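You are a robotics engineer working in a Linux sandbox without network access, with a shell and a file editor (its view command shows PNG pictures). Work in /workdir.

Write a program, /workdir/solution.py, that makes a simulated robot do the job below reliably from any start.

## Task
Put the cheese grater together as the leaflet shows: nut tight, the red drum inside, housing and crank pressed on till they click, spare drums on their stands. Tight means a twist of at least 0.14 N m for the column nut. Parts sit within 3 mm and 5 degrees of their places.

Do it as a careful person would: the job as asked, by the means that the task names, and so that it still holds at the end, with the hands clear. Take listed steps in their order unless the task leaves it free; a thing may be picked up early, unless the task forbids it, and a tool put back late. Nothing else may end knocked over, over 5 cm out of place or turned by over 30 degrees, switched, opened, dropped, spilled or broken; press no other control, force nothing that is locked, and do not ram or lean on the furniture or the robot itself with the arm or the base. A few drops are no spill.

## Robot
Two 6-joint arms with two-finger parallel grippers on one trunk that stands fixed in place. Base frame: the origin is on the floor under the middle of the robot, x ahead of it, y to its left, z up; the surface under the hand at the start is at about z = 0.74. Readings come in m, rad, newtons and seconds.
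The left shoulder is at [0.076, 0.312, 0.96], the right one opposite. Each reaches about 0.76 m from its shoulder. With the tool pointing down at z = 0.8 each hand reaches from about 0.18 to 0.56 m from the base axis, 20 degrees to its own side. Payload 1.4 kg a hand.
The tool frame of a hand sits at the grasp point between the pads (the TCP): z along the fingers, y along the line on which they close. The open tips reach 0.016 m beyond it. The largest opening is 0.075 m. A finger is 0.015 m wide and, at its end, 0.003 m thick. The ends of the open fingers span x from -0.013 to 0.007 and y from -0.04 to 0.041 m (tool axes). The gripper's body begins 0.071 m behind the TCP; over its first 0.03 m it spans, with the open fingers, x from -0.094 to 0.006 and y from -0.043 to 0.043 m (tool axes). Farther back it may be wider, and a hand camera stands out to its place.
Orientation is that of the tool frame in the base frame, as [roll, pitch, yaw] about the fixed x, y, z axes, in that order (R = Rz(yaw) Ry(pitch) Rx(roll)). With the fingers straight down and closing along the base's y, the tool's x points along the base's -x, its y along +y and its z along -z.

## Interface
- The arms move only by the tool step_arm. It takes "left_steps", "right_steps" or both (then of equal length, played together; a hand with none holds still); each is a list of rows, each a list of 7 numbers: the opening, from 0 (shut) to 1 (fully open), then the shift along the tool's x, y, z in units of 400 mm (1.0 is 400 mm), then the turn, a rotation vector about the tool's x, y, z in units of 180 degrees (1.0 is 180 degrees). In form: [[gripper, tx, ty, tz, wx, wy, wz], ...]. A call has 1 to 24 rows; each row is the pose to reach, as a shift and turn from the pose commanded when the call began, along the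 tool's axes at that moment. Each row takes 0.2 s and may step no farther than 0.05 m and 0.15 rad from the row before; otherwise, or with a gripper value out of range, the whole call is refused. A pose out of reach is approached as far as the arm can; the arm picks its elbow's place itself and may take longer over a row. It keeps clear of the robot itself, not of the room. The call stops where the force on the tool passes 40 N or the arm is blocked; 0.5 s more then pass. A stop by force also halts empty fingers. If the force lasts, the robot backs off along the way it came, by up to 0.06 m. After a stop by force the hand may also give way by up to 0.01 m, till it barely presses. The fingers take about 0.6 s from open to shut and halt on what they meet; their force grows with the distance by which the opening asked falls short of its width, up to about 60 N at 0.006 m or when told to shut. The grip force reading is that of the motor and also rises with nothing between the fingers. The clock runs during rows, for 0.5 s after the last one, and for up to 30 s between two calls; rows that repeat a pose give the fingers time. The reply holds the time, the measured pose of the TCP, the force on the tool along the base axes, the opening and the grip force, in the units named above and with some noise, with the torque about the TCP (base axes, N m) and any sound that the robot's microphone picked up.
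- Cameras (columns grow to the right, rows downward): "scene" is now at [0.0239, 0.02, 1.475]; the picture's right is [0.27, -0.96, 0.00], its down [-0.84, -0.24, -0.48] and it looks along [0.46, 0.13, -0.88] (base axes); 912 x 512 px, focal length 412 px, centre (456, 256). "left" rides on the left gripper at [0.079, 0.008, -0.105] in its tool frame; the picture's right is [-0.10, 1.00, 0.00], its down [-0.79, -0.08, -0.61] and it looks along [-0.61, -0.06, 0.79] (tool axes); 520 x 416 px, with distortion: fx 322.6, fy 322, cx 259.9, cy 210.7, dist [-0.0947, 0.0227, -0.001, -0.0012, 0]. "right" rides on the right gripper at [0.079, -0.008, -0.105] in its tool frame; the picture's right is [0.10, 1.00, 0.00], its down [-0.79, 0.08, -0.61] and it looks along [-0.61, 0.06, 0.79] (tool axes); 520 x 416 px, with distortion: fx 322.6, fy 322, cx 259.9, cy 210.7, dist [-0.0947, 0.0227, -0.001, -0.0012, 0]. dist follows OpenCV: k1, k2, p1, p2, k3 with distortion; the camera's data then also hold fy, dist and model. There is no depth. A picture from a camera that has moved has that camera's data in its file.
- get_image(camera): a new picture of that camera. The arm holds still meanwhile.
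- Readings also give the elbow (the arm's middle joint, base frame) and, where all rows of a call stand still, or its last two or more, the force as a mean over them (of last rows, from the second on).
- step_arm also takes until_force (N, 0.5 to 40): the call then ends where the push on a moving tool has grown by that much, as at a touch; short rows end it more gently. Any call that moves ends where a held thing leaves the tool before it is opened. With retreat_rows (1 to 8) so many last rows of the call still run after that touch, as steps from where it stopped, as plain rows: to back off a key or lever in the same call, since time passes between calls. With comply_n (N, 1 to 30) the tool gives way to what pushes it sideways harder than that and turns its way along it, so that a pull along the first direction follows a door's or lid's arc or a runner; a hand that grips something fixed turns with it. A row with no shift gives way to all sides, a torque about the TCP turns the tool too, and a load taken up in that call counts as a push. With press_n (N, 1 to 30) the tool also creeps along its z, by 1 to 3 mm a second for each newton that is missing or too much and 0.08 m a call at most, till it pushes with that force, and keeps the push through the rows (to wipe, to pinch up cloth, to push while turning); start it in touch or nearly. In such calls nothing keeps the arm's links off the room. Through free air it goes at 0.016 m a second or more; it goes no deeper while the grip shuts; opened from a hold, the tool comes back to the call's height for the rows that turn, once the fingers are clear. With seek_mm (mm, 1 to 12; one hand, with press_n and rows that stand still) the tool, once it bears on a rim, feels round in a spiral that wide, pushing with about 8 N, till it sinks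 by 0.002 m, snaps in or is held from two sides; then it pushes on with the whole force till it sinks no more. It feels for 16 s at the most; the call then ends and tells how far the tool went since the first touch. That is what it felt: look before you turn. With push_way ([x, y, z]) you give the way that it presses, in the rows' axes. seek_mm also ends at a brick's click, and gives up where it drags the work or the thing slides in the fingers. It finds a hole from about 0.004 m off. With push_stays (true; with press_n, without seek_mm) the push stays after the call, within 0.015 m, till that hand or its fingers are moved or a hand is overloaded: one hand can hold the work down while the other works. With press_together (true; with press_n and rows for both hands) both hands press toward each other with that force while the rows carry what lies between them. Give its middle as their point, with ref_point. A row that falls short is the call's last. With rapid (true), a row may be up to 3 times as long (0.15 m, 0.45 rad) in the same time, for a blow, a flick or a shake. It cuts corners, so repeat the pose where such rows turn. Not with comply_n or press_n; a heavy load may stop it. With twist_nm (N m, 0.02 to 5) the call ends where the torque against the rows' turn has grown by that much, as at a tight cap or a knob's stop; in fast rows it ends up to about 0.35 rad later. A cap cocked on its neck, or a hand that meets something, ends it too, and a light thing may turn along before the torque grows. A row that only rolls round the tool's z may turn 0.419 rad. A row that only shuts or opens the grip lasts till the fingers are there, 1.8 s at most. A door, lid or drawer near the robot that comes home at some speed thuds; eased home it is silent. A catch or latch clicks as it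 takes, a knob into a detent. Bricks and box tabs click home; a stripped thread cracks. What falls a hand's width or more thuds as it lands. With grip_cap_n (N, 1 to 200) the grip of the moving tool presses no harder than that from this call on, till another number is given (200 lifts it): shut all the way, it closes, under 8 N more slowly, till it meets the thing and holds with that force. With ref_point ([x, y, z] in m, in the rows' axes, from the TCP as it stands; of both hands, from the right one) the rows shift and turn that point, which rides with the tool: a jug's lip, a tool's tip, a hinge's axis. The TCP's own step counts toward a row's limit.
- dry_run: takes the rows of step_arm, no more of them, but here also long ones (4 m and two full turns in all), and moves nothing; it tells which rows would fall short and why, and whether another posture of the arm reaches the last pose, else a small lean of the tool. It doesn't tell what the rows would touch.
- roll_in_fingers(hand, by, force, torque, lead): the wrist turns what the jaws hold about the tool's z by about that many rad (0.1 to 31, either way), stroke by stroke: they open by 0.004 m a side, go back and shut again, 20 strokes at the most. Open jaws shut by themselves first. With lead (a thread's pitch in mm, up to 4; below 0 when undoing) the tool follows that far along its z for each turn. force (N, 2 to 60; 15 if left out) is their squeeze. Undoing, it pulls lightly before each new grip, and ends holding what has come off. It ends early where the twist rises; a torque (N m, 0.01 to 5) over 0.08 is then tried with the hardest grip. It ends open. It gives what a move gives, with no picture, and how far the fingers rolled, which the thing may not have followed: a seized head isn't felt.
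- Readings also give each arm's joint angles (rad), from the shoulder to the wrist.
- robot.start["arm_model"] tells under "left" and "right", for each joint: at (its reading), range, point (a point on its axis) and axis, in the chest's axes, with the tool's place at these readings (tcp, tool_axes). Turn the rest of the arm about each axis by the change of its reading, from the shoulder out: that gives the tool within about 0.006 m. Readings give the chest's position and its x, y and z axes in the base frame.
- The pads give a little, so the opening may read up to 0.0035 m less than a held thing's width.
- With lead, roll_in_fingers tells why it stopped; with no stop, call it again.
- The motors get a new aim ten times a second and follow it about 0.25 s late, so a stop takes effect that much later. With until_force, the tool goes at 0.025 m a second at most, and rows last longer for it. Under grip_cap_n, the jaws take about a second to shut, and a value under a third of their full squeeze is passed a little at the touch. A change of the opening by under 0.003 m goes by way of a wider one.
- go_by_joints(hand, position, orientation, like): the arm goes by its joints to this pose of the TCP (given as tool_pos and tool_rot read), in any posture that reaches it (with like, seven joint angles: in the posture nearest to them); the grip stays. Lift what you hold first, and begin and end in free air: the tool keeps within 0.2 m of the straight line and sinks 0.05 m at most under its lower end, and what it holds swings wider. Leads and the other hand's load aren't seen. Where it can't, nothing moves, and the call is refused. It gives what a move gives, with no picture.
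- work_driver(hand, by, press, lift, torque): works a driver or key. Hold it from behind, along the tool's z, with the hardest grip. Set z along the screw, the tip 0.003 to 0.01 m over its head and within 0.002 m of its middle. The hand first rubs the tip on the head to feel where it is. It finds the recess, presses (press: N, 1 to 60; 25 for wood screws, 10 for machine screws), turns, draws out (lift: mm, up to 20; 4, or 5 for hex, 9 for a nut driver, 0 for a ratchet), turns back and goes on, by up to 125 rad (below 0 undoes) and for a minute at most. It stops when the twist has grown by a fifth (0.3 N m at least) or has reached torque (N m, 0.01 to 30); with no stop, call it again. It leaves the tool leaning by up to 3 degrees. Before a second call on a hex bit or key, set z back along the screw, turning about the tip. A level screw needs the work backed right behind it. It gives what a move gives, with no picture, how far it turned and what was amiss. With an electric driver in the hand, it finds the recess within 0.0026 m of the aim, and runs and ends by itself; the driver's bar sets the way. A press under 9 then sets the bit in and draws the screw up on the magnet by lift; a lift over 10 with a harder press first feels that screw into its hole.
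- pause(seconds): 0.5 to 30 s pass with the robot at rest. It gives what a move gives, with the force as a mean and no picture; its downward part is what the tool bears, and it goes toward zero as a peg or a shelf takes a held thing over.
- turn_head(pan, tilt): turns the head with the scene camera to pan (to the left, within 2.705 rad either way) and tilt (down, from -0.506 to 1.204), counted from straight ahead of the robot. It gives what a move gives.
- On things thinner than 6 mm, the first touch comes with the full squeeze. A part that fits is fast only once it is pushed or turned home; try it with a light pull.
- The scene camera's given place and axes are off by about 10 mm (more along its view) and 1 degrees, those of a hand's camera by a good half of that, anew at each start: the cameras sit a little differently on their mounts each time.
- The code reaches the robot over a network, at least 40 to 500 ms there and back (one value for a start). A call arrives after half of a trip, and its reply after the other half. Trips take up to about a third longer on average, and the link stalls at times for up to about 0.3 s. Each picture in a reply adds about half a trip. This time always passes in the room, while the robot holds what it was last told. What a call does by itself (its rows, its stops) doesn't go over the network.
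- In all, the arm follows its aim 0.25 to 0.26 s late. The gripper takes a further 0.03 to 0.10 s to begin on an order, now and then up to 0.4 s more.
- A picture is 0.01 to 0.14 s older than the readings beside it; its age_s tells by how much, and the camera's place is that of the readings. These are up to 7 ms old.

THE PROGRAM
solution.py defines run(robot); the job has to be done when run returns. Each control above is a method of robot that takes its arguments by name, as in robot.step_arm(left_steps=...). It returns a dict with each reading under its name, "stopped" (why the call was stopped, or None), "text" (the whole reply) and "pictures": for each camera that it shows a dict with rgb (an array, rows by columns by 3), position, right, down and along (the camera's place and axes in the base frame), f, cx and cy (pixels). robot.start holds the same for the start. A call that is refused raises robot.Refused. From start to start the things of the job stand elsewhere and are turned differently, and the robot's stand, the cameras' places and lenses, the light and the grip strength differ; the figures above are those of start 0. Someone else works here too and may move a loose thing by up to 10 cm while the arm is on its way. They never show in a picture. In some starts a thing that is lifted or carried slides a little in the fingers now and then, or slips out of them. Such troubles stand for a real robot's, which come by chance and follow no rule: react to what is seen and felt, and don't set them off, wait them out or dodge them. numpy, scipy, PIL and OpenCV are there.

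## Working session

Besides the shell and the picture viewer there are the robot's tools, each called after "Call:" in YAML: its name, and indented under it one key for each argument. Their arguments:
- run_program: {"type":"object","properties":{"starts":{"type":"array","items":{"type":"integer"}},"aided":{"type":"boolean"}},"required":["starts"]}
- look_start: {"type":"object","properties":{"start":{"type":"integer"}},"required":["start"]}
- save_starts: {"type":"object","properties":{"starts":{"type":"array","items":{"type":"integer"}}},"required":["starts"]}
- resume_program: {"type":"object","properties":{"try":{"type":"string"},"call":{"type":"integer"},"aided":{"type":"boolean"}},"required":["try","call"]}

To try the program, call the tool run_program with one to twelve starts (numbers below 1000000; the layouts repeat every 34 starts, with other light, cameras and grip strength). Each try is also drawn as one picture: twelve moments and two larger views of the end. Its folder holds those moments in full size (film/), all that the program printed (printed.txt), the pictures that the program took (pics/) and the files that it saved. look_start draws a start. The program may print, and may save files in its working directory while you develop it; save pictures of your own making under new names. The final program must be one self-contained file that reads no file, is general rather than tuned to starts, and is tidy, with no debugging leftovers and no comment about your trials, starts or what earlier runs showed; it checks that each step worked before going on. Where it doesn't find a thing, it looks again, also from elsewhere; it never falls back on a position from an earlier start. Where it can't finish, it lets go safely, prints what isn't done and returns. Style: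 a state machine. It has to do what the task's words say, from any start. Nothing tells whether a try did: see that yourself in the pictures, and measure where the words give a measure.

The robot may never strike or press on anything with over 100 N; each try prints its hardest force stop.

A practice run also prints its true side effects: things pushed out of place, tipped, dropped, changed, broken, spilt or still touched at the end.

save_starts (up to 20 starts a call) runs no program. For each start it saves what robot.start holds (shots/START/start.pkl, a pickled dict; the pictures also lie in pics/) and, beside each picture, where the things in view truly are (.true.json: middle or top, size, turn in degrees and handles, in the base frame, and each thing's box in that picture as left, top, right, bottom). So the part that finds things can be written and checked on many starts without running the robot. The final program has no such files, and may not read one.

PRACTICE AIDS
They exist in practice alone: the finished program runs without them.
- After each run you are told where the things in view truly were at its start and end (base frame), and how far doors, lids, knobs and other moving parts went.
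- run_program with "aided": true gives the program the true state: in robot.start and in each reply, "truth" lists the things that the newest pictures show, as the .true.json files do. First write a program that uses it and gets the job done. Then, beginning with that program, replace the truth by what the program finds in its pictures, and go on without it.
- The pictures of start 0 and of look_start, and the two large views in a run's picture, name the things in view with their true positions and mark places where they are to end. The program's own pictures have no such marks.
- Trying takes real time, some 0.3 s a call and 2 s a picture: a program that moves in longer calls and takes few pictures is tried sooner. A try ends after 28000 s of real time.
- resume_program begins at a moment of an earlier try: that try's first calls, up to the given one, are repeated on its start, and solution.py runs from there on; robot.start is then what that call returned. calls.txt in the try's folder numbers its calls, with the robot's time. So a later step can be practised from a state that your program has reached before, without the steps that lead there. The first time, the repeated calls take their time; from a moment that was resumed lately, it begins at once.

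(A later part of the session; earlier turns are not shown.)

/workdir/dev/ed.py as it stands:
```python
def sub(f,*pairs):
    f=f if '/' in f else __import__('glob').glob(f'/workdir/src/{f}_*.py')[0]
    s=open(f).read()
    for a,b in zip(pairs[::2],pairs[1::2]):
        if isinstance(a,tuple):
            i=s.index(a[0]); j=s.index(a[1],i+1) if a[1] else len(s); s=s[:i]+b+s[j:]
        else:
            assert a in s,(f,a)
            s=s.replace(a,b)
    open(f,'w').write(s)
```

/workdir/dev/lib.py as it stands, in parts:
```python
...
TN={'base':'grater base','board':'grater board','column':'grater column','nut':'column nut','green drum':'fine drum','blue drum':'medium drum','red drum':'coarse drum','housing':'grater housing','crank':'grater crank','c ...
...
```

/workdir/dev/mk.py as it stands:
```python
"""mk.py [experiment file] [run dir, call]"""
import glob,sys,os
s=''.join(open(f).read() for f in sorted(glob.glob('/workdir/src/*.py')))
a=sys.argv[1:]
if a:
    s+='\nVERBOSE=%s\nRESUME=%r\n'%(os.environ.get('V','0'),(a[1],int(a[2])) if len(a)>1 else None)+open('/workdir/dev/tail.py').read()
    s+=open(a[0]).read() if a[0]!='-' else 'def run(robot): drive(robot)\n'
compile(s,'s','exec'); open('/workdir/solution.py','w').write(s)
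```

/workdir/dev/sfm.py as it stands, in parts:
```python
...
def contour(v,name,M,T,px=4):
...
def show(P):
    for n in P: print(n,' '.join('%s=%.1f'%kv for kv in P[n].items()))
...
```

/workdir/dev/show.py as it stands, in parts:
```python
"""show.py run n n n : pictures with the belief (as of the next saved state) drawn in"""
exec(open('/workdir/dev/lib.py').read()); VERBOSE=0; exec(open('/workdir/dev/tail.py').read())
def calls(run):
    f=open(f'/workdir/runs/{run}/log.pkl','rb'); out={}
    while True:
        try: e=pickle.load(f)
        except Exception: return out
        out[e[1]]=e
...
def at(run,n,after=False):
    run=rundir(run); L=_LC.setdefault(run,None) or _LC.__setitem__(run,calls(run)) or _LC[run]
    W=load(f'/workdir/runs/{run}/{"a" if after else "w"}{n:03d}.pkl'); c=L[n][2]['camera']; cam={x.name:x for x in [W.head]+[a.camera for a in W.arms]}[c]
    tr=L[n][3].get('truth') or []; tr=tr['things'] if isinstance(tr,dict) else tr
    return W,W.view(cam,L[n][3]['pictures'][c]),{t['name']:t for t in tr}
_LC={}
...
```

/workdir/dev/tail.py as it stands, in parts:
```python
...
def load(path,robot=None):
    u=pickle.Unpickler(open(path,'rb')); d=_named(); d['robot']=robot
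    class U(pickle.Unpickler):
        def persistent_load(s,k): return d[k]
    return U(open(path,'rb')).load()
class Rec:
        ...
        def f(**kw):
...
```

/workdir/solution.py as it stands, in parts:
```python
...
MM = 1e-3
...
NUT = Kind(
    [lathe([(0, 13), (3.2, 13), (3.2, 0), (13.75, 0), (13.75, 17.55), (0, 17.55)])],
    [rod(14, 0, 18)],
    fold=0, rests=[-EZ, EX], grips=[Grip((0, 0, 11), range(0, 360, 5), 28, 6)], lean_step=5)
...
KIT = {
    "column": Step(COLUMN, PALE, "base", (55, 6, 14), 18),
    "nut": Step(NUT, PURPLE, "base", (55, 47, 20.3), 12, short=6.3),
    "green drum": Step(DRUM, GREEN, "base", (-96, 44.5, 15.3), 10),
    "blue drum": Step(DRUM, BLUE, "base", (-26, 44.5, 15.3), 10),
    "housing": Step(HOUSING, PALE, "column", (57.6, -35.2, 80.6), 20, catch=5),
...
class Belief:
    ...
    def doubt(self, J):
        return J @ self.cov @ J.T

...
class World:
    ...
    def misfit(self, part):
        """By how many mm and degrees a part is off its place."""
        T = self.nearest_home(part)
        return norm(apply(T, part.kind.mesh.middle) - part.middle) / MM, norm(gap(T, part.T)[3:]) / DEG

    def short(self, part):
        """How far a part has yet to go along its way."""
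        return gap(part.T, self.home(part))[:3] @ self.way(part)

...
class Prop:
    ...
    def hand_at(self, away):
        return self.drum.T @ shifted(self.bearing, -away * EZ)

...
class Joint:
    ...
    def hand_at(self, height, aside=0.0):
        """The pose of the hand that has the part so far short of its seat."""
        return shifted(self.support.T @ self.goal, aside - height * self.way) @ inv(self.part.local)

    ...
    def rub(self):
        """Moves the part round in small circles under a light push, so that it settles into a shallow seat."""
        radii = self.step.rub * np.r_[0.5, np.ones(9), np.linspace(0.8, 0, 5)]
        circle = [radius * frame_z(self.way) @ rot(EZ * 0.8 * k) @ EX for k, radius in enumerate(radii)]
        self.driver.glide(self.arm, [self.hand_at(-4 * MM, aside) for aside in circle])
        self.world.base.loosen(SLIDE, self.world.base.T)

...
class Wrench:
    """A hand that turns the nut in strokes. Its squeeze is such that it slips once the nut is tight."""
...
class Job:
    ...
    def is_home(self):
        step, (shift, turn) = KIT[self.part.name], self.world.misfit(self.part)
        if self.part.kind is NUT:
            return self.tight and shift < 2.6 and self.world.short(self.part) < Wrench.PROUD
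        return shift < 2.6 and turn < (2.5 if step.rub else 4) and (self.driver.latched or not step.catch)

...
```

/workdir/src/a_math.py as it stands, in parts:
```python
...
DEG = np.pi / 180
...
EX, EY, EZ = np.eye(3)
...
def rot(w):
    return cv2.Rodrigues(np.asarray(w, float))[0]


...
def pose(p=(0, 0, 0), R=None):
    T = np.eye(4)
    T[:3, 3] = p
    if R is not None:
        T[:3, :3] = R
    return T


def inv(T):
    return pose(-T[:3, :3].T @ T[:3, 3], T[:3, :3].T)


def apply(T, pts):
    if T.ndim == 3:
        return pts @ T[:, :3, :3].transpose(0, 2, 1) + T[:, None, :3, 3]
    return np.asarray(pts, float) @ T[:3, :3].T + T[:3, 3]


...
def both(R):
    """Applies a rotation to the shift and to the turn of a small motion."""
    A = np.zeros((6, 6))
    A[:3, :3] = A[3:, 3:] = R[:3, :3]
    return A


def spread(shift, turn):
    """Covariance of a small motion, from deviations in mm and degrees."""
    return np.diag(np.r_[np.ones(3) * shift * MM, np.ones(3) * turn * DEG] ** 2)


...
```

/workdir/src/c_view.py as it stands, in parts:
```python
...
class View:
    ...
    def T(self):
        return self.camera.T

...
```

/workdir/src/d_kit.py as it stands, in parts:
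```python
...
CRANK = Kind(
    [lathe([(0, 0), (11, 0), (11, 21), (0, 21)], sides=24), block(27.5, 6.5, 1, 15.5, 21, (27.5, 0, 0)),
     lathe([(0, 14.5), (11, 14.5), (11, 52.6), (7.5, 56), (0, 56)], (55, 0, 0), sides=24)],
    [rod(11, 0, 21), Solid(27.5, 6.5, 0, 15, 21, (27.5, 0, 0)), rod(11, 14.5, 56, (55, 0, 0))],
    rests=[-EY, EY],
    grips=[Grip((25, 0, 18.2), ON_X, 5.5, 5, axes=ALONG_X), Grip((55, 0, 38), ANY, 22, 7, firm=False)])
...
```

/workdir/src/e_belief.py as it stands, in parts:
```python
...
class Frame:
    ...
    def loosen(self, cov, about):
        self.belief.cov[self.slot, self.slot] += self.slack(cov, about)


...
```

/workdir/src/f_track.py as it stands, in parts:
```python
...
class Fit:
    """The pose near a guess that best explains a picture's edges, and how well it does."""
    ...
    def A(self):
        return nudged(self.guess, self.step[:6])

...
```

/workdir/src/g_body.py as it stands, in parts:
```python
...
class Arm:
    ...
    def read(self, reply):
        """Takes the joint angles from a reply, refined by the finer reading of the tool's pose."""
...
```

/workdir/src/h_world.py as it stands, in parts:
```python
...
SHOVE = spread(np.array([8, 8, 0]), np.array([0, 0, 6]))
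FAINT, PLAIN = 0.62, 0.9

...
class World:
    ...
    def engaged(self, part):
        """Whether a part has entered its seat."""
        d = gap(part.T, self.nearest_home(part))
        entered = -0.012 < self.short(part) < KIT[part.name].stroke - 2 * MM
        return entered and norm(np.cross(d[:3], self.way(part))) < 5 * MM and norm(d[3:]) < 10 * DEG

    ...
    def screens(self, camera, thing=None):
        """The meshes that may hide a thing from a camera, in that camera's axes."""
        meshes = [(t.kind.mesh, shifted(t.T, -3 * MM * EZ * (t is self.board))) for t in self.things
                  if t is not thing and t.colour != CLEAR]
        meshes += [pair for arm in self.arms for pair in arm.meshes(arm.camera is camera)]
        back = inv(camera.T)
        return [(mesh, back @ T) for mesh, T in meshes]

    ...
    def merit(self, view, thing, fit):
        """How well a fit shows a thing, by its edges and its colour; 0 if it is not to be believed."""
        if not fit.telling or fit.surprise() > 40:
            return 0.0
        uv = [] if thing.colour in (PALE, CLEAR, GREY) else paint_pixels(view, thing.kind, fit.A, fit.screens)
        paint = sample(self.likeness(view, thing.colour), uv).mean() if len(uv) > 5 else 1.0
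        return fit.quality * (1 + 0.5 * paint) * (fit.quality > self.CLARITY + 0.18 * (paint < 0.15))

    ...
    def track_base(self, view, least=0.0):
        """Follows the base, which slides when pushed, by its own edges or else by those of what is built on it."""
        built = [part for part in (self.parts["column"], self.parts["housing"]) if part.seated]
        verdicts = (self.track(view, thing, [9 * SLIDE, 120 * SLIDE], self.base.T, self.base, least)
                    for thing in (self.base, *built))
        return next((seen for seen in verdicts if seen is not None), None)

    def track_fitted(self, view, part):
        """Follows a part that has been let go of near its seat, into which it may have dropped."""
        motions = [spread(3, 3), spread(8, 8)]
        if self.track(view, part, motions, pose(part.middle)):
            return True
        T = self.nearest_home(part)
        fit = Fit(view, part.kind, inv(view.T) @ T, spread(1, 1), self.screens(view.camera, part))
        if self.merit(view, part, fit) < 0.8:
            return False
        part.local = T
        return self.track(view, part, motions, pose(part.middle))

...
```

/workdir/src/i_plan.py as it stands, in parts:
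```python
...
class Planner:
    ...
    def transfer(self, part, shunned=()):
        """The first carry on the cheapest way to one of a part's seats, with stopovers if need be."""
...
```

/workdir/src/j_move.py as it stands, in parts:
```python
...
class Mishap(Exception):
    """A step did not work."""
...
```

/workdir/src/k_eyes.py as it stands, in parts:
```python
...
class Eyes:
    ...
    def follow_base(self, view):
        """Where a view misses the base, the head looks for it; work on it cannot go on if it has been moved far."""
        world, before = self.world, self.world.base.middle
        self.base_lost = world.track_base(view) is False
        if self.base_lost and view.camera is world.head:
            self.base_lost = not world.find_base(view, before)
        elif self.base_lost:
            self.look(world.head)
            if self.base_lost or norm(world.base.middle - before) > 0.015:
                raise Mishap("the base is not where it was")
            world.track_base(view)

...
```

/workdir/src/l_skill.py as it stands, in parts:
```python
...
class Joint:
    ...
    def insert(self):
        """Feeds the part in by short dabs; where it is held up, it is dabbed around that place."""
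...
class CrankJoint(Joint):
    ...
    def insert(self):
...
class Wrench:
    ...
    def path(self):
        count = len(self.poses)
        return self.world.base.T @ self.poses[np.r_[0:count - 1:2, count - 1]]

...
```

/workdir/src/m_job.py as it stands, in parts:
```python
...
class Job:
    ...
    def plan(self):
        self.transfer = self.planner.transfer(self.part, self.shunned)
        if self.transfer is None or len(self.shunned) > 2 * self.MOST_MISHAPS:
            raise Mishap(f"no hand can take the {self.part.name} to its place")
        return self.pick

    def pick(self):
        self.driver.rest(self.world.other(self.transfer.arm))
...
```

```bash
cd /workdir; cat > /tmp/e.py <<'EOF'
import sys; sys.path.insert(0,'/workdir/dev')
from ed import sub
sub('h','FAINT, PLAIN = 0.62, 0.9','FAINT, FAIR, PLAIN = 0.62, 0.81, 0.9',
'if self.merit(view, part, fit) < 0.8:','if self.merit(view, part, fit) < FAIR:')
sub('k','world.track_base(view) is False','world.track_base(view, FAIR) is False')
sub('m','''        self.transfer = self.planner.transfer(self.part, self.shunned)
        if self.transfer is None or len(self.shunned) > 2 * self.MOST_MISHAPS:
            raise Mishap(f"no hand can take the {self.part.name} to its place")
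''','''        transfer = self.planner.transfer(self.part, self.shunned)
        if transfer is None or len(self.shunned) > 2 * self.MOST_MISHAPS:
            self.part.known = False
            raise Mishap(f"no hand can take the {self.part.name} to its place")
        self.transfer = transfer
''')
EOF
python3 /tmp/e.py; python3 dev/mk.py - >/dev/null
cat > dev/t48.py <<'EOF'
"""crank following"""
import sys; A=sys.argv[1:]; sys.argv=['x']
exec(open('/workdir/dev/show.py').read())
for r in sorted(x for g in A[0].split(',') for x in glob.glob(f'/workdir/runs/{g}*')):
    run=os.path.basename(r); _LC.clear(); L=_LC[run]=calls(run)
    for n in L:
        if L[n][0]!='get_image' or not os.path.exists(f'{r}/a{n:03d}.pkl') or n<150: continue
        W=load(f'{r}/w{n:03d}.pkl'); c=W.parts['crank']; fall=np.arctan2(-c.T[2,1],-c.T[2,0])
        if abs(fall)<10*DEG or not W.parts['housing'].seated or not W.engaged(c) or any(a.load is c for a in W.arms): continue
        T0=inv(W.parts['housing'].T)@c.T
        W,v,tr=at(run,n,True); c=W.parts['crank']; T=W.parts['housing'].T@T0
        Am,sc=inv(v.T)@T,W.screens(v.camera,c); doubt=both(Am)@spread(1.5,np.array([1,1,5]))@both(Am).T
        rolls=[pose(R=rot(EZ*x)) for x in np.sign(fall)*np.arange(0,abs(fall)+.4,.2)]
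        fits=[Fit(v,CRANK,Am@x,doubt,sc) for x in rolls]; zs=[apply(T@x,CRANK.mesh.middle)[2] for x in rolls]
        k0=np.argmax([max(f.quality-.35,0)*f.contour.count for f in fits]); ms=[W.merit(v,c,f) for f in fits]; k1=np.argmax(ms)
        e=tr.get(TN['crank']); print(run[:3]+run[9:],n,v.camera.name[0],'true',e and e['centre'][2],'was %.3f old %.3f (q%.2f n%d) new %.3f (m%.2f n%d) stay m%.2f n%d'%(zs[0],zs[k0],fits[k0].quality,fits[k0].contour.count,zs[k1],ms[k1],fits[k1].contour.count,ms[0],fits[0].contour.count))
EOF
python3 dev/t48.py 035 2>&1 | tail -50
```

```text
03569 249 s true 0.857 was 0.858 old 0.858 (q0.75 n64) new 0.858 (m1.03 n64) stay m1.03 n64
03569 252 r true 0.857 was 0.858 old 0.858 (q0.00 n0) new 0.858 (m0.00 n0) stay m0.00 n0
03569 254 r true 0.857 was 0.858 old 0.858 (q0.00 n0) new 0.858 (m0.00 n0) stay m0.00 n0
03569 258 r true 0.857 was 0.858 old 0.858 (q0.00 n0) new 0.858 (m0.00 n0) stay m0.00 n0
03569 260 r true 0.857 was 0.858 old 0.858 (q0.75 n112) new 0.858 (m1.08 n111) stay m1.08 n112
03569 263 r true 0.857 was 0.858 old 0.858 (q0.77 n124) new 0.858 (m1.11 n124) stay m1.11 n124
03569 267 r true 0.857 was 0.858 old 0.858 (q0.83 n94) new 0.858 (m1.20 n94) stay m1.20 n94
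03569 268 s true 0.857 was 0.858 old 0.858 (q0.81 n27) new 0.858 (m1.11 n27) stay m1.11 n27
03569 271 l true 0.857 was 0.858 old 0.858 (q0.00 n0) new 0.858 (m0.00 n0) stay m0.00 n0
03569 275 r true 0.857 was 0.858 old 0.858 (q0.00 n0) new 0.858 (m0.00 n0) stay m0.00 n0
03569 279 r true 0.857 was 0.858 old 0.858 (q0.00 n0) new 0.858 (m0.00 n0) stay m0.00 n0
03569 281 r true 0.857 was 0.858 old 0.858 (q0.00 n0) new 0.858 (m0.00 n0) stay m0.00 n0
03569 284 r true 0.857 was 0.858 old 0.858 (q0.00 n0) new 0.858 (m0.00 n0) stay m0.00 n0
03569 293 r true 0.857 was 0.858 old 0.858 (q0.00 n0) new 0.858 (m0.00 n0) stay m0.00 n0
03569 294 s true 0.857 was 0.858 old 0.858 (q0.65 n13) new 0.858 (m0.00 n13) stay m0.00 n13
03569 297 l true 0.857 was 0.858 old 0.858 (q0.00 n0) new 0.858 (m0.00 n0) stay m0.00 n0
03569 299 l true 0.857 was 0.858 old 0.858 (q0.00 n0) new 0.858 (m0.00 n0) stay m0.00 n0
03569 303 l true 0.857 was 0.858 old 0.858 (q0.00 n0) new 0.858 (m0.00 n0) stay m0.00 n0
03569 306 l true 0.857 was 0.858 old 0.858 (q0.93 n22) new 0.858 (m0.00 n22) stay m0.00 n22
03569 310 l true 0.857 was 0.858 old 0.858 (q0.94 n24) new 0.858 (m0.00 n24) stay m0.00 n24
03569 315 l true 0.857 was 0.858 old 0.858 (q0.93 n28) new 0.858 (m0.00 n28) stay m0.00 n28
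03569 317 l true 0.857 was 0.858 old 0.857 (q0.87 n30) new 0.858 (m0.00 n30) stay m0.00 n30
03577 583 r true 0.857 was 0.904 old 0.859 (q0.65 n196) new 0.859 (m0.94 n153) stay m0.00 n283
03577 584 s true 0.856 was 0.859 old 0.857 (q0.93 n32) new 0.857 (m1.31 n32) stay m1.14 n26
03586 316 r true 0.857 was 0.904 old 0.862 (q0.58 n207) new 0.858 (m0.89 n162) stay m0.00 n296
03586 334 r true 0.857 was 0.858 old 0.858 (q0.67 n134) new 0.858 (m0.97 n134) stay m0.97 n134
03586 338 r true 0.857 was 0.858 old 0.858 (q0.72 n80) new 0.858 (m1.02 n80) stay m1.02 n80
03586 339 s true 0.857 was 0.858 old 0.858 (q0.84 n19) new 0.858 (m1.11 n19) stay m1.11 n19
03586 342 l true 0.857 was 0.858 old 0.858 (q0.00 n0) new 0.858 (m0.00 n0) stay m0.00 n0
03586 346 r true 0.857 was 0.858 old 0.858 (q0.00 n0) new 0.858 (m0.00 n0) stay m0.00 n0
03586 352 r true 0.857 was 0.858 old 0.858 (q0.00 n0) new 0.858 (m0.00 n0) stay m0.00 n0
03586 354 r true 0.857 was 0.858 old 0.858 (q0.00 n0) new 0.858 (m0.00 n0) stay m0.00 n0
03586 358 r true 0.857 was 0.858 old 0.858 (q0.00 n0) new 0.858 (m0.00 n0) stay m0.00 n0
03586 367 r true 0.857 was 0.858 old 0.858 (q0.00 n0) new 0.858 (m0.00 n0) stay m0.00 n0
03586 369 r true 0.857 was 0.858 old 0.858 (q0.77 n54) new 0.858 (m1.11 n54) stay m1.11 n54
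03586 370 s true 0.857 was 0.858 old 0.858 (q0.00 n0) new 0.858 (m0.00 n0) stay m0.00 n0
03586 373 l true 0.857 was 0.858 old 0.858 (q0.00 n0) new 0.858 (m0.00 n0) stay m0.00 n0
03586 375 l true 0.857 was 0.858 old 0.858 (q0.00 n0) new 0.858 (m0.00 n0) stay m0.00 n0
03586 381 l true 0.857 was 0.858 old 0.858 (q0.00 n0) new 0.858 (m0.00 n0) stay m0.00 n0
03586 383 l true 0.857 was 0.858 old 0.860 (q0.37 n31) new 0.858 (m0.00 n0) stay m0.00 n0
03586 386 l true 0.857 was 0.858 old 0.858 (q0.90 n5) new 0.858 (m0.00 n0) stay m0.00 n0
03586 391 l true 0.857 was 0.860 old 0.860 (q0.00 n13) new 0.860 (m0.00 n13) stay m0.00 n13
03586 393 l true 0.857 was 0.860 old 0.858 (q0.65 n36) new 0.860 (m0.00 n36) stay m0.00 n36
03586 395 l true 0.857 was 0.858 old 0.858 (q0.00 n0) new 0.858 (m0.00 n0) stay m0.00 n0
03586 399 r true 0.857 was 0.858 old 0.858 (q0.00 n0) new 0.858 (m0.00 n0) stay m0.00 n0
03586 405 r true 0.857 was 0.858 old 0.858 (q0.00 n0) new 0.858 (m0.00 n0) stay m0.00 n0
03586 407 r true 0.857 was 0.858 old 0.858 (q0.00 n0) new 0.858 (m0.00 n0) stay m0.00 n0
03586 409 r true 0.857 was 0.858 old 0.858 (q0.00 n0) new 0.858 (m0.00 n0) stay m0.00 n0
03586 414 r true 0.857 was 0.858 old 0.858 (q0.00 n0) new 0.858 (m0.00 n0) stay m0.00 n0
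03586 418 s true 0.857 was 0.858 old 0.858 (q0.80 n40) new 0.858 (m1.07 n40) stay m0.62 n45
```

```bash
cd /workdir; sed -i "s/^        e=tr.get(TN\['crank'\]); print/        e=tr.get(TN['crank'])\n        if max(zs[0],zs[k0],zs[k1])>.865: print/" dev/t48.py; python3 dev/t48.py 034,035 2>&1 | tail -40
```

```text
034123 255 r true 0.857 was 0.900 old 0.859 (q0.66 n159) new 0.859 (m0.94 n159) stay m0.48 n280
03457 261 r true 0.857 was 0.892 old 0.857 (q0.72 n225) new 0.857 (m1.07 n225) stay m0.00 n268
03459 255 r true 0.857 was 0.889 old 0.860 (q0.74 n203) new 0.860 (m1.09 n203) stay m0.00 n268
03460 272 r true 0.857 was 0.908 old 0.858 (q0.69 n144) new 0.859 (m0.95 n138) stay m0.00 n278
03462 267 r true 0.856 was 0.899 old 0.858 (q0.83 n167) new 0.858 (m1.22 n167) stay m0.59 n237
03463 403 r true 0.856 was 0.899 old 0.858 (q0.73 n179) new 0.858 (m1.08 n179) stay m0.51 n281
03466 433 r true 0.858 was 0.897 old 0.860 (q0.80 n196) new 0.858 (m1.17 n196) stay m0.50 n219
03467 342 r true 0.857 was 0.895 old 0.857 (q0.77 n194) new 0.857 (m1.10 n194) stay m0.53 n221
03484 289 r true 0.857 was 0.889 old 0.859 (q0.78 n183) new 0.859 (m1.15 n183) stay m0.53 n256
03498 252 r true 0.857 was 0.892 old 0.858 (q0.75 n187) new 0.858 (m1.10 n187) stay m0.49 n262
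035102 378 r true 0.856 was 0.908 old 0.880 (q0.63 n187) new 0.858 (m0.98 n146) stay m0.47 n276
035104 425 r true 0.911 was 0.912 old 0.912 (q0.71 n290) new 0.912 (m0.97 n290) stay m0.96 n291
035104 426 s true 0.911 was 0.912 old 0.883 (q0.77 n31) new 0.883 (m0.93 n31) stay m0.87 n30
035104 429 r true 0.911 was 0.882 old 0.882 (q0.00 n0) new 0.882 (m0.00 n0) stay m0.00 n0
035104 431 r true 0.911 was 0.881 old 0.857 (q0.48 n197) new 0.881 (m0.74 n90) stay m0.74 n90
035112 269 r true 0.857 was 0.894 old 0.859 (q0.63 n199) new 0.859 (m0.94 n199) stay m0.51 n274
035118 279 r true 0.857 was 0.889 old 0.857 (q0.77 n194) new 0.857 (m1.13 n194) stay m0.00 n256
035163 456 r true 0.856 was 0.902 old 0.859 (q0.75 n158) new 0.859 (m1.11 n158) stay m0.54 n208
03567 271 r true 0.857 was 0.898 old 0.859 (q0.82 n185) new 0.859 (m1.16 n185) stay m0.71 n178
03569 248 r true 0.857 was 0.892 old 0.858 (q0.63 n216) new 0.858 (m0.94 n216) stay m0.00 n258
03577 583 r true 0.857 was 0.904 old 0.859 (q0.65 n196) new 0.859 (m0.94 n153) stay m0.00 n283
03586 316 r true 0.857 was 0.904 old 0.862 (q0.58 n207) new 0.858 (m0.89 n162) stay m0.00 n296
```

```bash
cd /workdir; cat > /tmp/e.py <<'EOF'
import sys; sys.path.insert(0,'/workdir/dev')
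from ed import sub
sub('h',('        fits = [Fit(view, CRANK, A @ roll','        crank.loosen('),'''        merits = [self.merit(view, crank, Fit(view, CRANK, A @ roll, doubt, screens)) for roll in rolls]
        crank.local = crank.local @ rolls[np.argmax(merits) * (max(merits) > merits[0] + 0.15)]
''')
EOF
python3 /tmp/e.py; for r in 034_start66 035_start69 035_start86 035_start112 035_start67; do echo $r; awk '/ plan cup/{f=1} f' runs/$r/o.txt | grep -E "plan |cup (True|False)|> |misfit|Trouble" | head -13 | sed 's/ real=.*cpu=[0-9]*//; s/  */ /g; s/ d\[[^]]*\]//' | grep -v == | cut -c1-120; done
```

```text
034_start66
 plan left tilt 40 at [-2.4 4.2 47.4] w 0.057 seat True cost 1.3
 cup True q0.93 n293 s2 err [ 1.5 -1.7 1.9] tilt 0.1/0
 cup True q0.83 n306 s2 err [ 1.3 -1.9 2.7] tilt 0.3/0
 cup True q0.71 n307 s17 err [-3.6 -2.1 0.7] tilt 0.9/2
 cup True q0.72 n307 s3 err [-3.6 -2.3 0.3] tilt 0.4/1
 > to -4 #492 h 2.3 [ 1.4 -0.2 2.3] [-0.3 -0.2 0.2] F [-1.0, 0.7, 3.5] w 0.0555
 > rub #493 h 3.3 [ 2. -0.6 3.3] [-0.5 -0.3 0.1] F [-2.6, 1.5, 1.2] w 0.0555
 cup True q0.84 n308 s8 err [-2.8 -1.4 0.7] tilt 4.1/4
 misfit 2.5 mm 4.1 deg in base [-23.3 -33.1 17.1]
 cup True q0.85 n264 s3 err [-3. -2.5 0.5] tilt 4.2/4
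 misfit 2.2 mm 4.2 deg in base [-22.5 -33. 16.9]
 cup True q0.87 n252 s1 err [-2.9 -2.4 0.5] tilt 4.3/4
035_start69
 plan left tilt 40 at [-1.3 -4.7 47.4] w 0.057 seat True cost 1.4
 cup True q0.73 n273 s4 err [0.5 0. 0.5] tilt 0.4/0
 cup True q0.72 n309 s3 err [0.8 1.4 1.3] tilt 0.2/0
 cup True q0.71 n308 s1 err [-2.5 0.3 0.7] tilt 0.4/1
 cup True q0.71 n308 s1 err [-3.1 0.9 1.3] tilt 0.1/0
 > to -4 #311 h 2.9 [ 1.4 -1.3 2.9] [-0.4 -0.4 0.1] F [-1.3, 2.0, 3.4] w 0.0546
 > rub #312 h 3.3 [ 1.9 -1.2 3.3] [-0.4 0. 0.2] F [-1.6, 2.1, 2.3] w 0.0546
 cup True q0.85 n289 s8 err [-2.1 1.6 1.3] tilt 3.7/4
 misfit 2.0 mm 3.7 deg in base [-22.4 -33.5 16.7]
 cup True q0.85 n259 s3 err [-2.2 0.6 1.1] tilt 3.7/4
 misfit 1.9 mm 3.7 deg in base [-21.9 -33.5 16.5]
 cup True q0.87 n225 s4 err [-2.2 0.6 1.1] tilt 3.7/4
035_start86
 plan left tilt 40 at [-4.7 -1.3 47.4] w 0.057 seat True cost 1.3
 cup True q0.81 n295 s3 err [-1. -1.6 0.2] tilt 0.3/0
 cup True q0.72 n298 s0 err [ 0.3 -2.7 0.1] tilt 0.2/0
 cup True q0.69 n298 s1 err [-2.4 -3.4 1.1] tilt 0.2/1
 cup True q0.69 n299 s1 err [-2.5 -2.5 0.8] tilt 0.1/0
 > to -4 #387 h 0.0 [-0.5 1. 0. ] [ 0. -0.1 -0.2] F [1.5, 0.1, 4.5] w 0.0547
 > rub #388 h 2.6 [3.1 0.2 2.6] [-0.3 -0.3 -0.3] F [-7.8, 2.7, 1.0] w 0.0547
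 cup True q0.80 n305 s7 err [-2. -1.8 1.4] tilt 3.5/4
 misfit 2.1 mm 3.5 deg in base [-23.6 -32.9 16.8]
 cup True q0.85 n241 s4 err [-2.2 -3. 1.3] tilt 3.7/4
 misfit 2.1 mm 3.7 deg in base [-23.1 -32.7 16.7]
 cup True q0.88 n230 s4 err [-2.2 -2.9 1.4] tilt 3.7/4
035_start112
 plan left tilt 40 at [-4.2 -2.4 47.4] w 0.057 seat True cost 1.4
 cup True q0.89 n294 s2 err [ 3.1 -1.1 0.7] tilt 0.2/0
 cup True q0.76 n307 s2 err [ 3. -1.9 0.7] tilt 0.2/0
 cup True q0.72 n307 s2 err [ 1.4 -3.9 0.9] tilt 0.6/1
 cup True q0.73 n307 s2 err [ 1.4 -3. 1.3] tilt 0.2/0
 > to -4 #331 h 3.5 [ 2.3 -2.1 3.5] [-0.4 -0.5 0.1] F [-1.0, 1.1, 4.8] w 0.0552
 > rub #332 h 3.3 [ 2.7 -1.2 3.3] [-0.5 -0.4 0.2] F [-2.3, 1.7, 2.3] w 0.0552
 cup True q0.85 n302 s10 err [ 1.3 -2. 0.5] tilt 3.9/4
 misfit 2.2 mm 3.9 deg in base [-23.3 -32.8 16.9]
 cup True q0.82 n272 s6 err [ 1.4 -2.7 0.4] tilt 3.9/4
 misfit 2.1 mm 3.9 deg in base [-23. -32.6 16.8]
 cup True q0.86 n233 s3 err [ 1.5 -2.5 0.4] tilt 3.9/4
035_start67
 plan left tilt 40 at [-3.5 3.5 47.4] w 0.057 seat True cost 1.4
 cup True q0.88 n309 s2 err [-6. 2.3 1.2] tilt 0.1/0
 cup True q0.79 n308 s2 err [-5.5 1.3 0.9] tilt 0.7/1
 cup True q0.73 n308 s1 err [-6.7 1.6 0.7] tilt 0.3/1
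 cup True q0.74 n312 s2 err [-6.5 1.7 0.8] tilt 0.1/0
 > to -4 #330 h 1.5 [ 0.5 -0.8 1.5] [-0.2 -0. -0.1] F [-0.8, 2.0, 4.2] w 0.0555
 > rub #331 h 0.5 [1.1 0.2 0.5] [-0.2 0. 0.5] F [-1.7, 0.2, 3.3] w 0.0555
 cup True q0.84 n313 s0 err [-5.9 2.1 1.1] tilt 0.5/0
 misfit 0.9 mm 0.5 deg in base [-23.5 -34.6 15.5]
```

```bash
cd /workdir; for r in runs/03[345]_start*; do echo -n "${r:5} "; awk '/ plan cup/{f=1} f' $r/o.txt | grep -E "plan (l|r)|> |misfit" | head -4 | sed 's/  */ /g; s/ at \[.*//; s/#[0-9]* //; s/\] \[.*/]/; s/in base.*//' | tr '\n' ' ' | cut -c1-150; echo; done | grep plan
```

```text
033_start129  plan left tilt 47  > to -4 h 2.7 [ 2.7 -0.7 2.7]  > rub h 0.2 [0.4 0.8 0.2]  misfit 0.0 mm 0.0 deg  
033_start42  plan left tilt 40  > to -4 h 3.1 [ 0.4 -0.7 3.1]  > rub h 1.7 [ 0.3 -1. 1.7]  misfit 0.0 mm 0.0 deg  
033_start54  plan left tilt 40  > to -4 h 4.0 [ 2. -1.8 4. ]  > to -4 h -2.9 [ 1.7 -0.1 -2.9]  > rub h -2.7 [ 2.2 -0.6 -2.7] 
033_start56  plan right tilt 27  > to -4 h 0.9 [ 0.4 -0.4 0.9]  > rub h 1.4 [0.9 0.7 1.4]  misfit 0.0 mm 0.0 deg  
033_start71  plan left tilt 39  > to -4 h 1.3 [ 0.6 -0.7 1.3]  > rub h 0.4 [0.5 0.7 0.4]  misfit 0.0 mm 0.0 deg  
033_start78  plan left tilt 40 
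033_start79  plan left tilt 40  > to -4 h 3.3 [ 0.7 -1.8 3.3]  > rub h 1.4 [ 0.1 -0.6 1.4]  misfit 0.0 mm 0.0 deg  
033_start99  plan left tilt 40  > to -4 h 1.2 [ 1.2 -0.8 1.2]  > rub h 0.5 [ 1. -0.6 0.5]  misfit 0.0 mm 0.0 deg  
034_start123  plan left tilt 40  > to -4 h 2.2 [ 1.1 -1.6 2.2]  > rub h 0.3 [ 0.4 -0.1 0.3]  misfit 1.1 mm 0.5 deg  
034_start57  plan left tilt 40  > to -4 h 2.6 [ 2.1 -0.6 2.6]  > rub h 0.3 [ 0.2 -0.2 0.3]  misfit 0.5 mm 0.2 deg  
034_start59  plan left tilt 40  > to -4 h 1.6 [ 0.7 -0.9 1.6]  > rub h 0.1 [ 0.5 -0.3 0.1]  misfit 1.8 mm 0.4 deg  
034_start60  plan left tilt 40  > to -4 h 1.9 [ 0.7 -0.9 1.9]  > rub h 1.1 [1. 0.6 1.1]  misfit 0.9 mm 0.4 deg  
034_start62  plan left tilt 40  > to -4 h 1.9 [ 0.7 -1.5 1.9]  > rub h 2.1 [ 1.3 -0.1 2.1]  misfit 1.4 mm 1.9 deg  
034_start63  plan left tilt 40  > to -4 h 1.1 [ 0.4 -1.5 1.1]  > rub h 0.9 [1.2 0.3 0.9]  misfit 1.1 mm 0.4 deg  
034_start66  plan left tilt 40  > to -4 h 2.3 [ 1.4 -0.2 2.3]  > rub h 3.3 [ 2. -0.6 3.3]  misfit 2.5 mm 4.1 deg  
034_start67  plan left tilt 40  > to -4 h 0.9 [ 0.5 -0.5 0.9]  > rub h 0.9 [0.8 0.4 0.9]  misfit 1.1 mm 0.5 deg  
034_start84  plan left tilt 40  > to -4 h 2.1 [ 0.9 -0.5 2.1]  > rub h 0.6 [1.5 0.5 0.6]  misfit 1.1 mm 0.3 deg  
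034_start98  plan left tilt 40  > to -4 h 2.5 [ 2.3 -0.8 2.5]  > rub h 0.9 [1.2 0.4 0.9]  misfit 1.2 mm 0.4 deg  
035_start102  plan left tilt 13  plan left tilt 35  > to -4 h 2.2 [ 2. -1.2 2.2]  > rub h 1.3 [1.8 0.5 1.3] 
035_start104  plan left tilt 30  > to -4 h 0.5 [0.4 0.1 0.5]  > rub h 0.7 [1.2 0.8 0.7]  misfit 1.8 mm 0.3 deg  
035_start112  plan left tilt 40  > to -4 h 3.5 [ 2.3 -2.1 3.5]  > rub h 3.3 [ 2.7 -1.2 3.3]  misfit 2.2 mm 3.9 deg  
035_start118  plan left tilt 40  > to -4 h 2.3 [ 0. -1. 2.3]  > rub h 1.6 [1. 0.1 1.6]  misfit 1.0 mm 0.5 deg  
035_start163  plan left tilt 47  > to -4 h 1.1 [0.8 0.6 1.1]  > rub h 1.2 [1.5 0.6 1.2]  misfit 1.2 mm 1.5 deg  
035_start67  plan left tilt 40  > to -4 h 1.5 [ 0.5 -0.8 1.5]  > rub h 0.5 [1.1 0.2 0.5]  misfit 0.9 mm 0.5 deg  
035_start69  plan left tilt 40  > to -4 h 2.9 [ 1.4 -1.3 2.9]  > rub h 3.3 [ 1.9 -1.2 3.3]  misfit 2.0 mm 3.7 deg  
035_start77  plan left tilt 40  > to -4 h -0.8 [ 0.3 0. -0.8]  > rub h 1.2 [2.4 1.6 1.2]  misfit 1.3 mm 1.7 deg  
035_start86  plan left tilt 40  > to -4 h 0.0 [-0.5 1. 0. ]  > rub h 2.6 [3.1 0.2 2.6]  misfit 2.1 mm 3.5 deg  
```

```bash
cd /workdir; awk '/ plan pusher/{f=1} / choose pusher/{f=0} f' runs/035_start104/o.txt | grep -E "plan (l|r)|(pusher|housing|chute) (True|False)|> to [^6]|misfit|Trouble" | sed 's/ real=.*cpu=[0-9]*//; s/  */ /g; s/ d\[[^]]*\]//; s/ w 0.*//' | cut -c1-110 | head -50;  awk '/ verify chute/{f=1} / plan pusher/{f=0} f' runs/035_start104/o.txt | grep -E "misfit|truth ch"
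```

```text
 plan left tilt 69 at [ 4.5 7.7 77.8]
 pusher True q0.69 n307 s7 err [-2.4 0.4 1.1] tilt 0.7/0
 pusher True q0.66 n290 s3 err [-2.7 0.4 0.1] tilt 0.7/1
 pusher True q0.71 n290 s1 err [-1.8 0.6 -1.4] tilt 0.2/0
 pusher True q0.71 n290 s0 err [-1.9 0.9 -0.3] tilt 0.2/0
 > to 48 #518 h 53.2 [ 1.4 -1. 53.2] [-0.3 -0.8 -0.1] F [0.1, -0.5, 1.2]
 > to 41 #519 h 52.5 [ 3.4 -1.7 52.5] [-0.6 -1.7 -0.1] F [-1.2, 1.4, 3.0]
 > to 57 #520 h 57.1 [-0.9 1. 57.1] [0.1 0.2 0.1] F [2.5, -1.1, 0.1]
 > to 41 #521 h 52.5 [ 4. -1.7 52.5] [-0.3 -1.8 -0.2] F [-1.4, 0.3, 2.6]
 > to 57 #522 h 56.5 [-0.5 0.6 56.5] [-0. 0.2 -0.1] F [0.6, 0.4, -3.1]
 pusher True q0.72 n290 s2 err [-1. 2.2 -0.4] tilt 0.8/1
 pusher True q0.80 n200 s18 err [-0.4 2.4 -0.2] tilt 0.8/1
 > to 41 #526 h 54.7 [ 4.7 -2.5 54.7] [-0.9 -1.9 -0.2] F [-1.2, 0.2, 2.7]
 > to 57 #527 h 56.9 [-0.4 -1.7 56.9] [ 0. 0.1 -0.3] F [-0.3, 0.5, -1.9]
 > to 41 #528 h 52.4 [ 4.8 -2.2 52.4] [-0.3 -1.8 0.2] F [-1.1, 0.7, 3.3]
 > to 57 #529 h 56.1 [-1.1 1. 56.1] [ 0. -0.1 -0.1] F [0.8, -0.7, -2.3]
 pusher True q0.71 n290 s1 err [-0.2 2. 0.3] tilt 0.4/0
 > to 41 #531 h 52.0 [ 2.8 -0.7 52. ] [-0.5 -1.8 0.1] F [0.1, 0.6, 1.7]
 > to 57 #532 h 57.7 [-0.2 0.9 57.7] [-0.2 0.1 -0.1] F [0.8, -0.2, -1.6]
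 > to 41 #533 h 49.4 [ 3.2 -0.4 49.4] [-0.3 -1.3 0. ] F [-1.8, 0.1, 2.4]
 > to 57 #534 h 53.4 [-1.9 -0.7 53.4] [ 0.2 0.6 -0.1] F [1.0, -0.4, -2.9]
 pusher True q0.71 n290 s1 err [-1.3 1. -0.4] tilt 0.9/1
 > to 41 #536 h 52.2 [ 3.2 -2.2 52.2] [-0.5 -1.5 0. ] F [-1.1, 1.6, 2.9]
 > to 57 #537 h 58.0 [-0. 1.4 58. ] [-0.1 -0.2 -0.1] F [-0.4, -0.9, -2.3]
 > to 41 #538 h 52.1 [ 4.4 0.3 52.1] [-0.4 -2. -0.1] F [-0.6, 0.3, 2.6]
 > to 57 #539 h 58.5 [ 0.8 -0.5 58.5] [-0.1 0.1 -0.2] F [0.6, -0.5, -1.0]
 pusher True q0.70 n289 s1 err [-0.9 0.4 -0.3] tilt 0.5/0
 pusher True q0.71 n160 s12 err [-1.1 0.3 0.2] tilt 0.5/0
 > to 41 #543 h 52.6 [ 6.4 -1. 52.6] [-0.5 -1.9 0.1] F [-3.8, 1.0, 2.2]
 > to 57 #544 h 57.7 [-2.1 -0.6 57.7] [-0. -0.1 -0.1] F [0.9, -0.2, -3.1]
 > to 41 #545 h 44.1 [-0.3 -1.8 44.1] [-0.3 -0.5 -0.1] F [-0.5, 0.7, 0.4]
 > to 32 #546 h 33.8 [ 0.7 0.7 33.8] [-0.2 -0.3 0. ] F [-0.2, 1.0, 0.8]
 > to 22 #547 h 23.3 [ 0. -1.2 23.3] [-0.1 -0.2 -0.2] F [0.5, 0.1, 1.5]
 > to 11 #548 h 12.8 [ 0.2 -0.6 12.8] [-0.2 -0.3 -0.1] F [-0.3, 0.1, 0.9]
 > to 1 #549 h 12.0 [ 2.2 -2. 12. ] [-0.6 -1.5 -0.2] F [-2.9, 1.0, 4.1]
 pusher True q0.67 n297 s16 err [-0.7 0.9 0. ] tilt 1.2/0
 misfit 2.5 mm 2.8 deg in base [ 57. -33. 161.9]
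   misfit 1.2 mm 0.5 deg in base [ 54.2 -34.5 166.9]
   truth chute [0.521, 0.121, 0.946] -94.0 0
```

```bash
cd /workdir; cat > /tmp/e.py <<'EOF'
import sys; sys.path.insert(0,'/workdir/dev')
from ed import sub
sub('l','[self.hand_at(-4 * MM, aside) for aside in circle])','[self.hand_at(1.5 * MM, aside) for aside in circle], 2.0 * self.way)')
sub('m','''        step, (shift, turn) = KIT[self.part.name], self.world.misfit(self.part)
        if self.part.kind is NUT:
            return self.tight and shift < 2.6 and self.world.short(self.part) < Wrench.PROUD
        return shift < 2.6 and turn''','''        """Whether the part is at its place; one that has been fitted anew gets the benefit of the cameras' doubt."""
        step, (shift, turn) = KIT[self.part.name], self.world.misfit(self.part)
        near = shift < 2.6 + 0.3 * min(self.mishaps, 3)
        if self.part.kind is NUT:
            return near and self.tight and self.world.short(self.part) < Wrench.PROUD
        return near and turn''')
EOF
python3 /tmp/e.py; python3 dev/mk.py; cat > dev/lint.py <<'EOF'
import ast,re,collections
s=open('/workdir/solution.py').read(); t=ast.parse(s); uses=collections.Counter(); defs=collections.defaultdict(list)
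for n in ast.walk(t):
    if isinstance(n,ast.Name): (defs[n.id].append(n.lineno) if isinstance(n.ctx,ast.Store) else uses.update([n.id]))
    if isinstance(n,ast.Attribute): (defs[n.attr].append(n.lineno) if isinstance(n.ctx,ast.Store) else uses.update([n.attr]))
    if isinstance(n,(ast.FunctionDef,ast.ClassDef)): defs[n.name].append(n.lineno)
    if isinstance(n,ast.alias): defs[n.asname or n.name].append(0)
print('unused',{k:v for k,v in defs.items() if not uses[k] and k[0]!='_'})
for f in ast.walk(t):
    if isinstance(f,ast.FunctionDef):
        L={n.id for n in ast.walk(f) if isinstance(n,ast.Name) and isinstance(n.ctx,ast.Load)}
        S={n.id for n in ast.walk(f) if isinstance(n,ast.Name) and isinstance(n.ctx,ast.Store)}|{a.arg for a in f.args.args}
        if S-L-{'_','self','cls'}: print(f.name,S-L-{'_','self','cls'})
for i,l in enumerate(s.split('\n')):
    if len(l)>120: print(i+1,len(l),l)
print(len(s.split('\n')),'lines')
EOF
python3 dev/lint.py; head -30 solution.py
```

```text
unused {}
1200 122         part.local = shifted(part.T, min(shifts, key=lambda d: self.off_ground(part, shifted(part.T, d)) + 0.1 * norm(d)))
1317 121             mask &= view.mask(near[2], lambda p: np.linalg.norm(p - near, axis=2) < reach + 1.5 * thing.kind.mesh.radius)
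1364 124         """Searches a picture, anywhere or near a point, for a thing that lies on the table and matches so well at least."""
1412 133         self.base.known = self.board.known = bool(found and self.track(view, self.board, [spread(45 * (EX + EY), EZ)], self.board.T))
1468 121         return ramp(self.clearance(point + np.linspace(0.12, 0.9, 14)[:, None] * (eyes - point)[:, None]), 0.012, -0.003)
1604 123         return [Station(part, T) for T in poses if others.clearance(apply(T, part.kind.hull)[None] + 6 * MM * EZ) > 4 * MM]
1715 126             want = np.minimum(margin, (ends + 7 * margin * np.array([(length(start, r), length(r, goal)) for r in q])).min(1))
1716 128             return all((self.gaps(arm, obstacles, q[k::3], width) > want[k::3] - 1.5 * MM).all() for k in range(min(3, len(q))))
1749 125         cost = 1.5 * distance / far + 0.5 * np.linalg.norm(q - (arm.q + REST) / 2, axis=1) + (prefer(sight) if prefer else 0)
1985 130         return self.look_at(arm, part.middle, 0.2, lambda sight: 6 * np.abs(sight @ last - 0.5), [part, self.world.support(part)])
2186 128         return self.driver.latched or self.world.engaged(self.part) and self.height() < 0.4 * self.step.stroke + self.step.short
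2607 lines
import re
from itertools import product

import cv2
import numpy as np
from scipy.linalg import block_diag
from scipy.spatial import cKDTree
from scipy.spatial.transform import Rotation

DEG = np.pi / 180
MM = 1e-3
EX, EY, EZ = np.eye(3)
HANDS = ("left", "right")


# ----------------------------------------------------------------------------
# Rigid motions
# ----------------------------------------------------------------------------

def unit(v):
    v = np.asarray(v, float)
    return v / (np.linalg.norm(v, axis=-1, keepdims=True) + 1e-12)


def norm(v):
    return float(np.linalg.norm(v))


def rot(w):
    return cv2.Rodrigues(np.asarray(w, float))[0]
```

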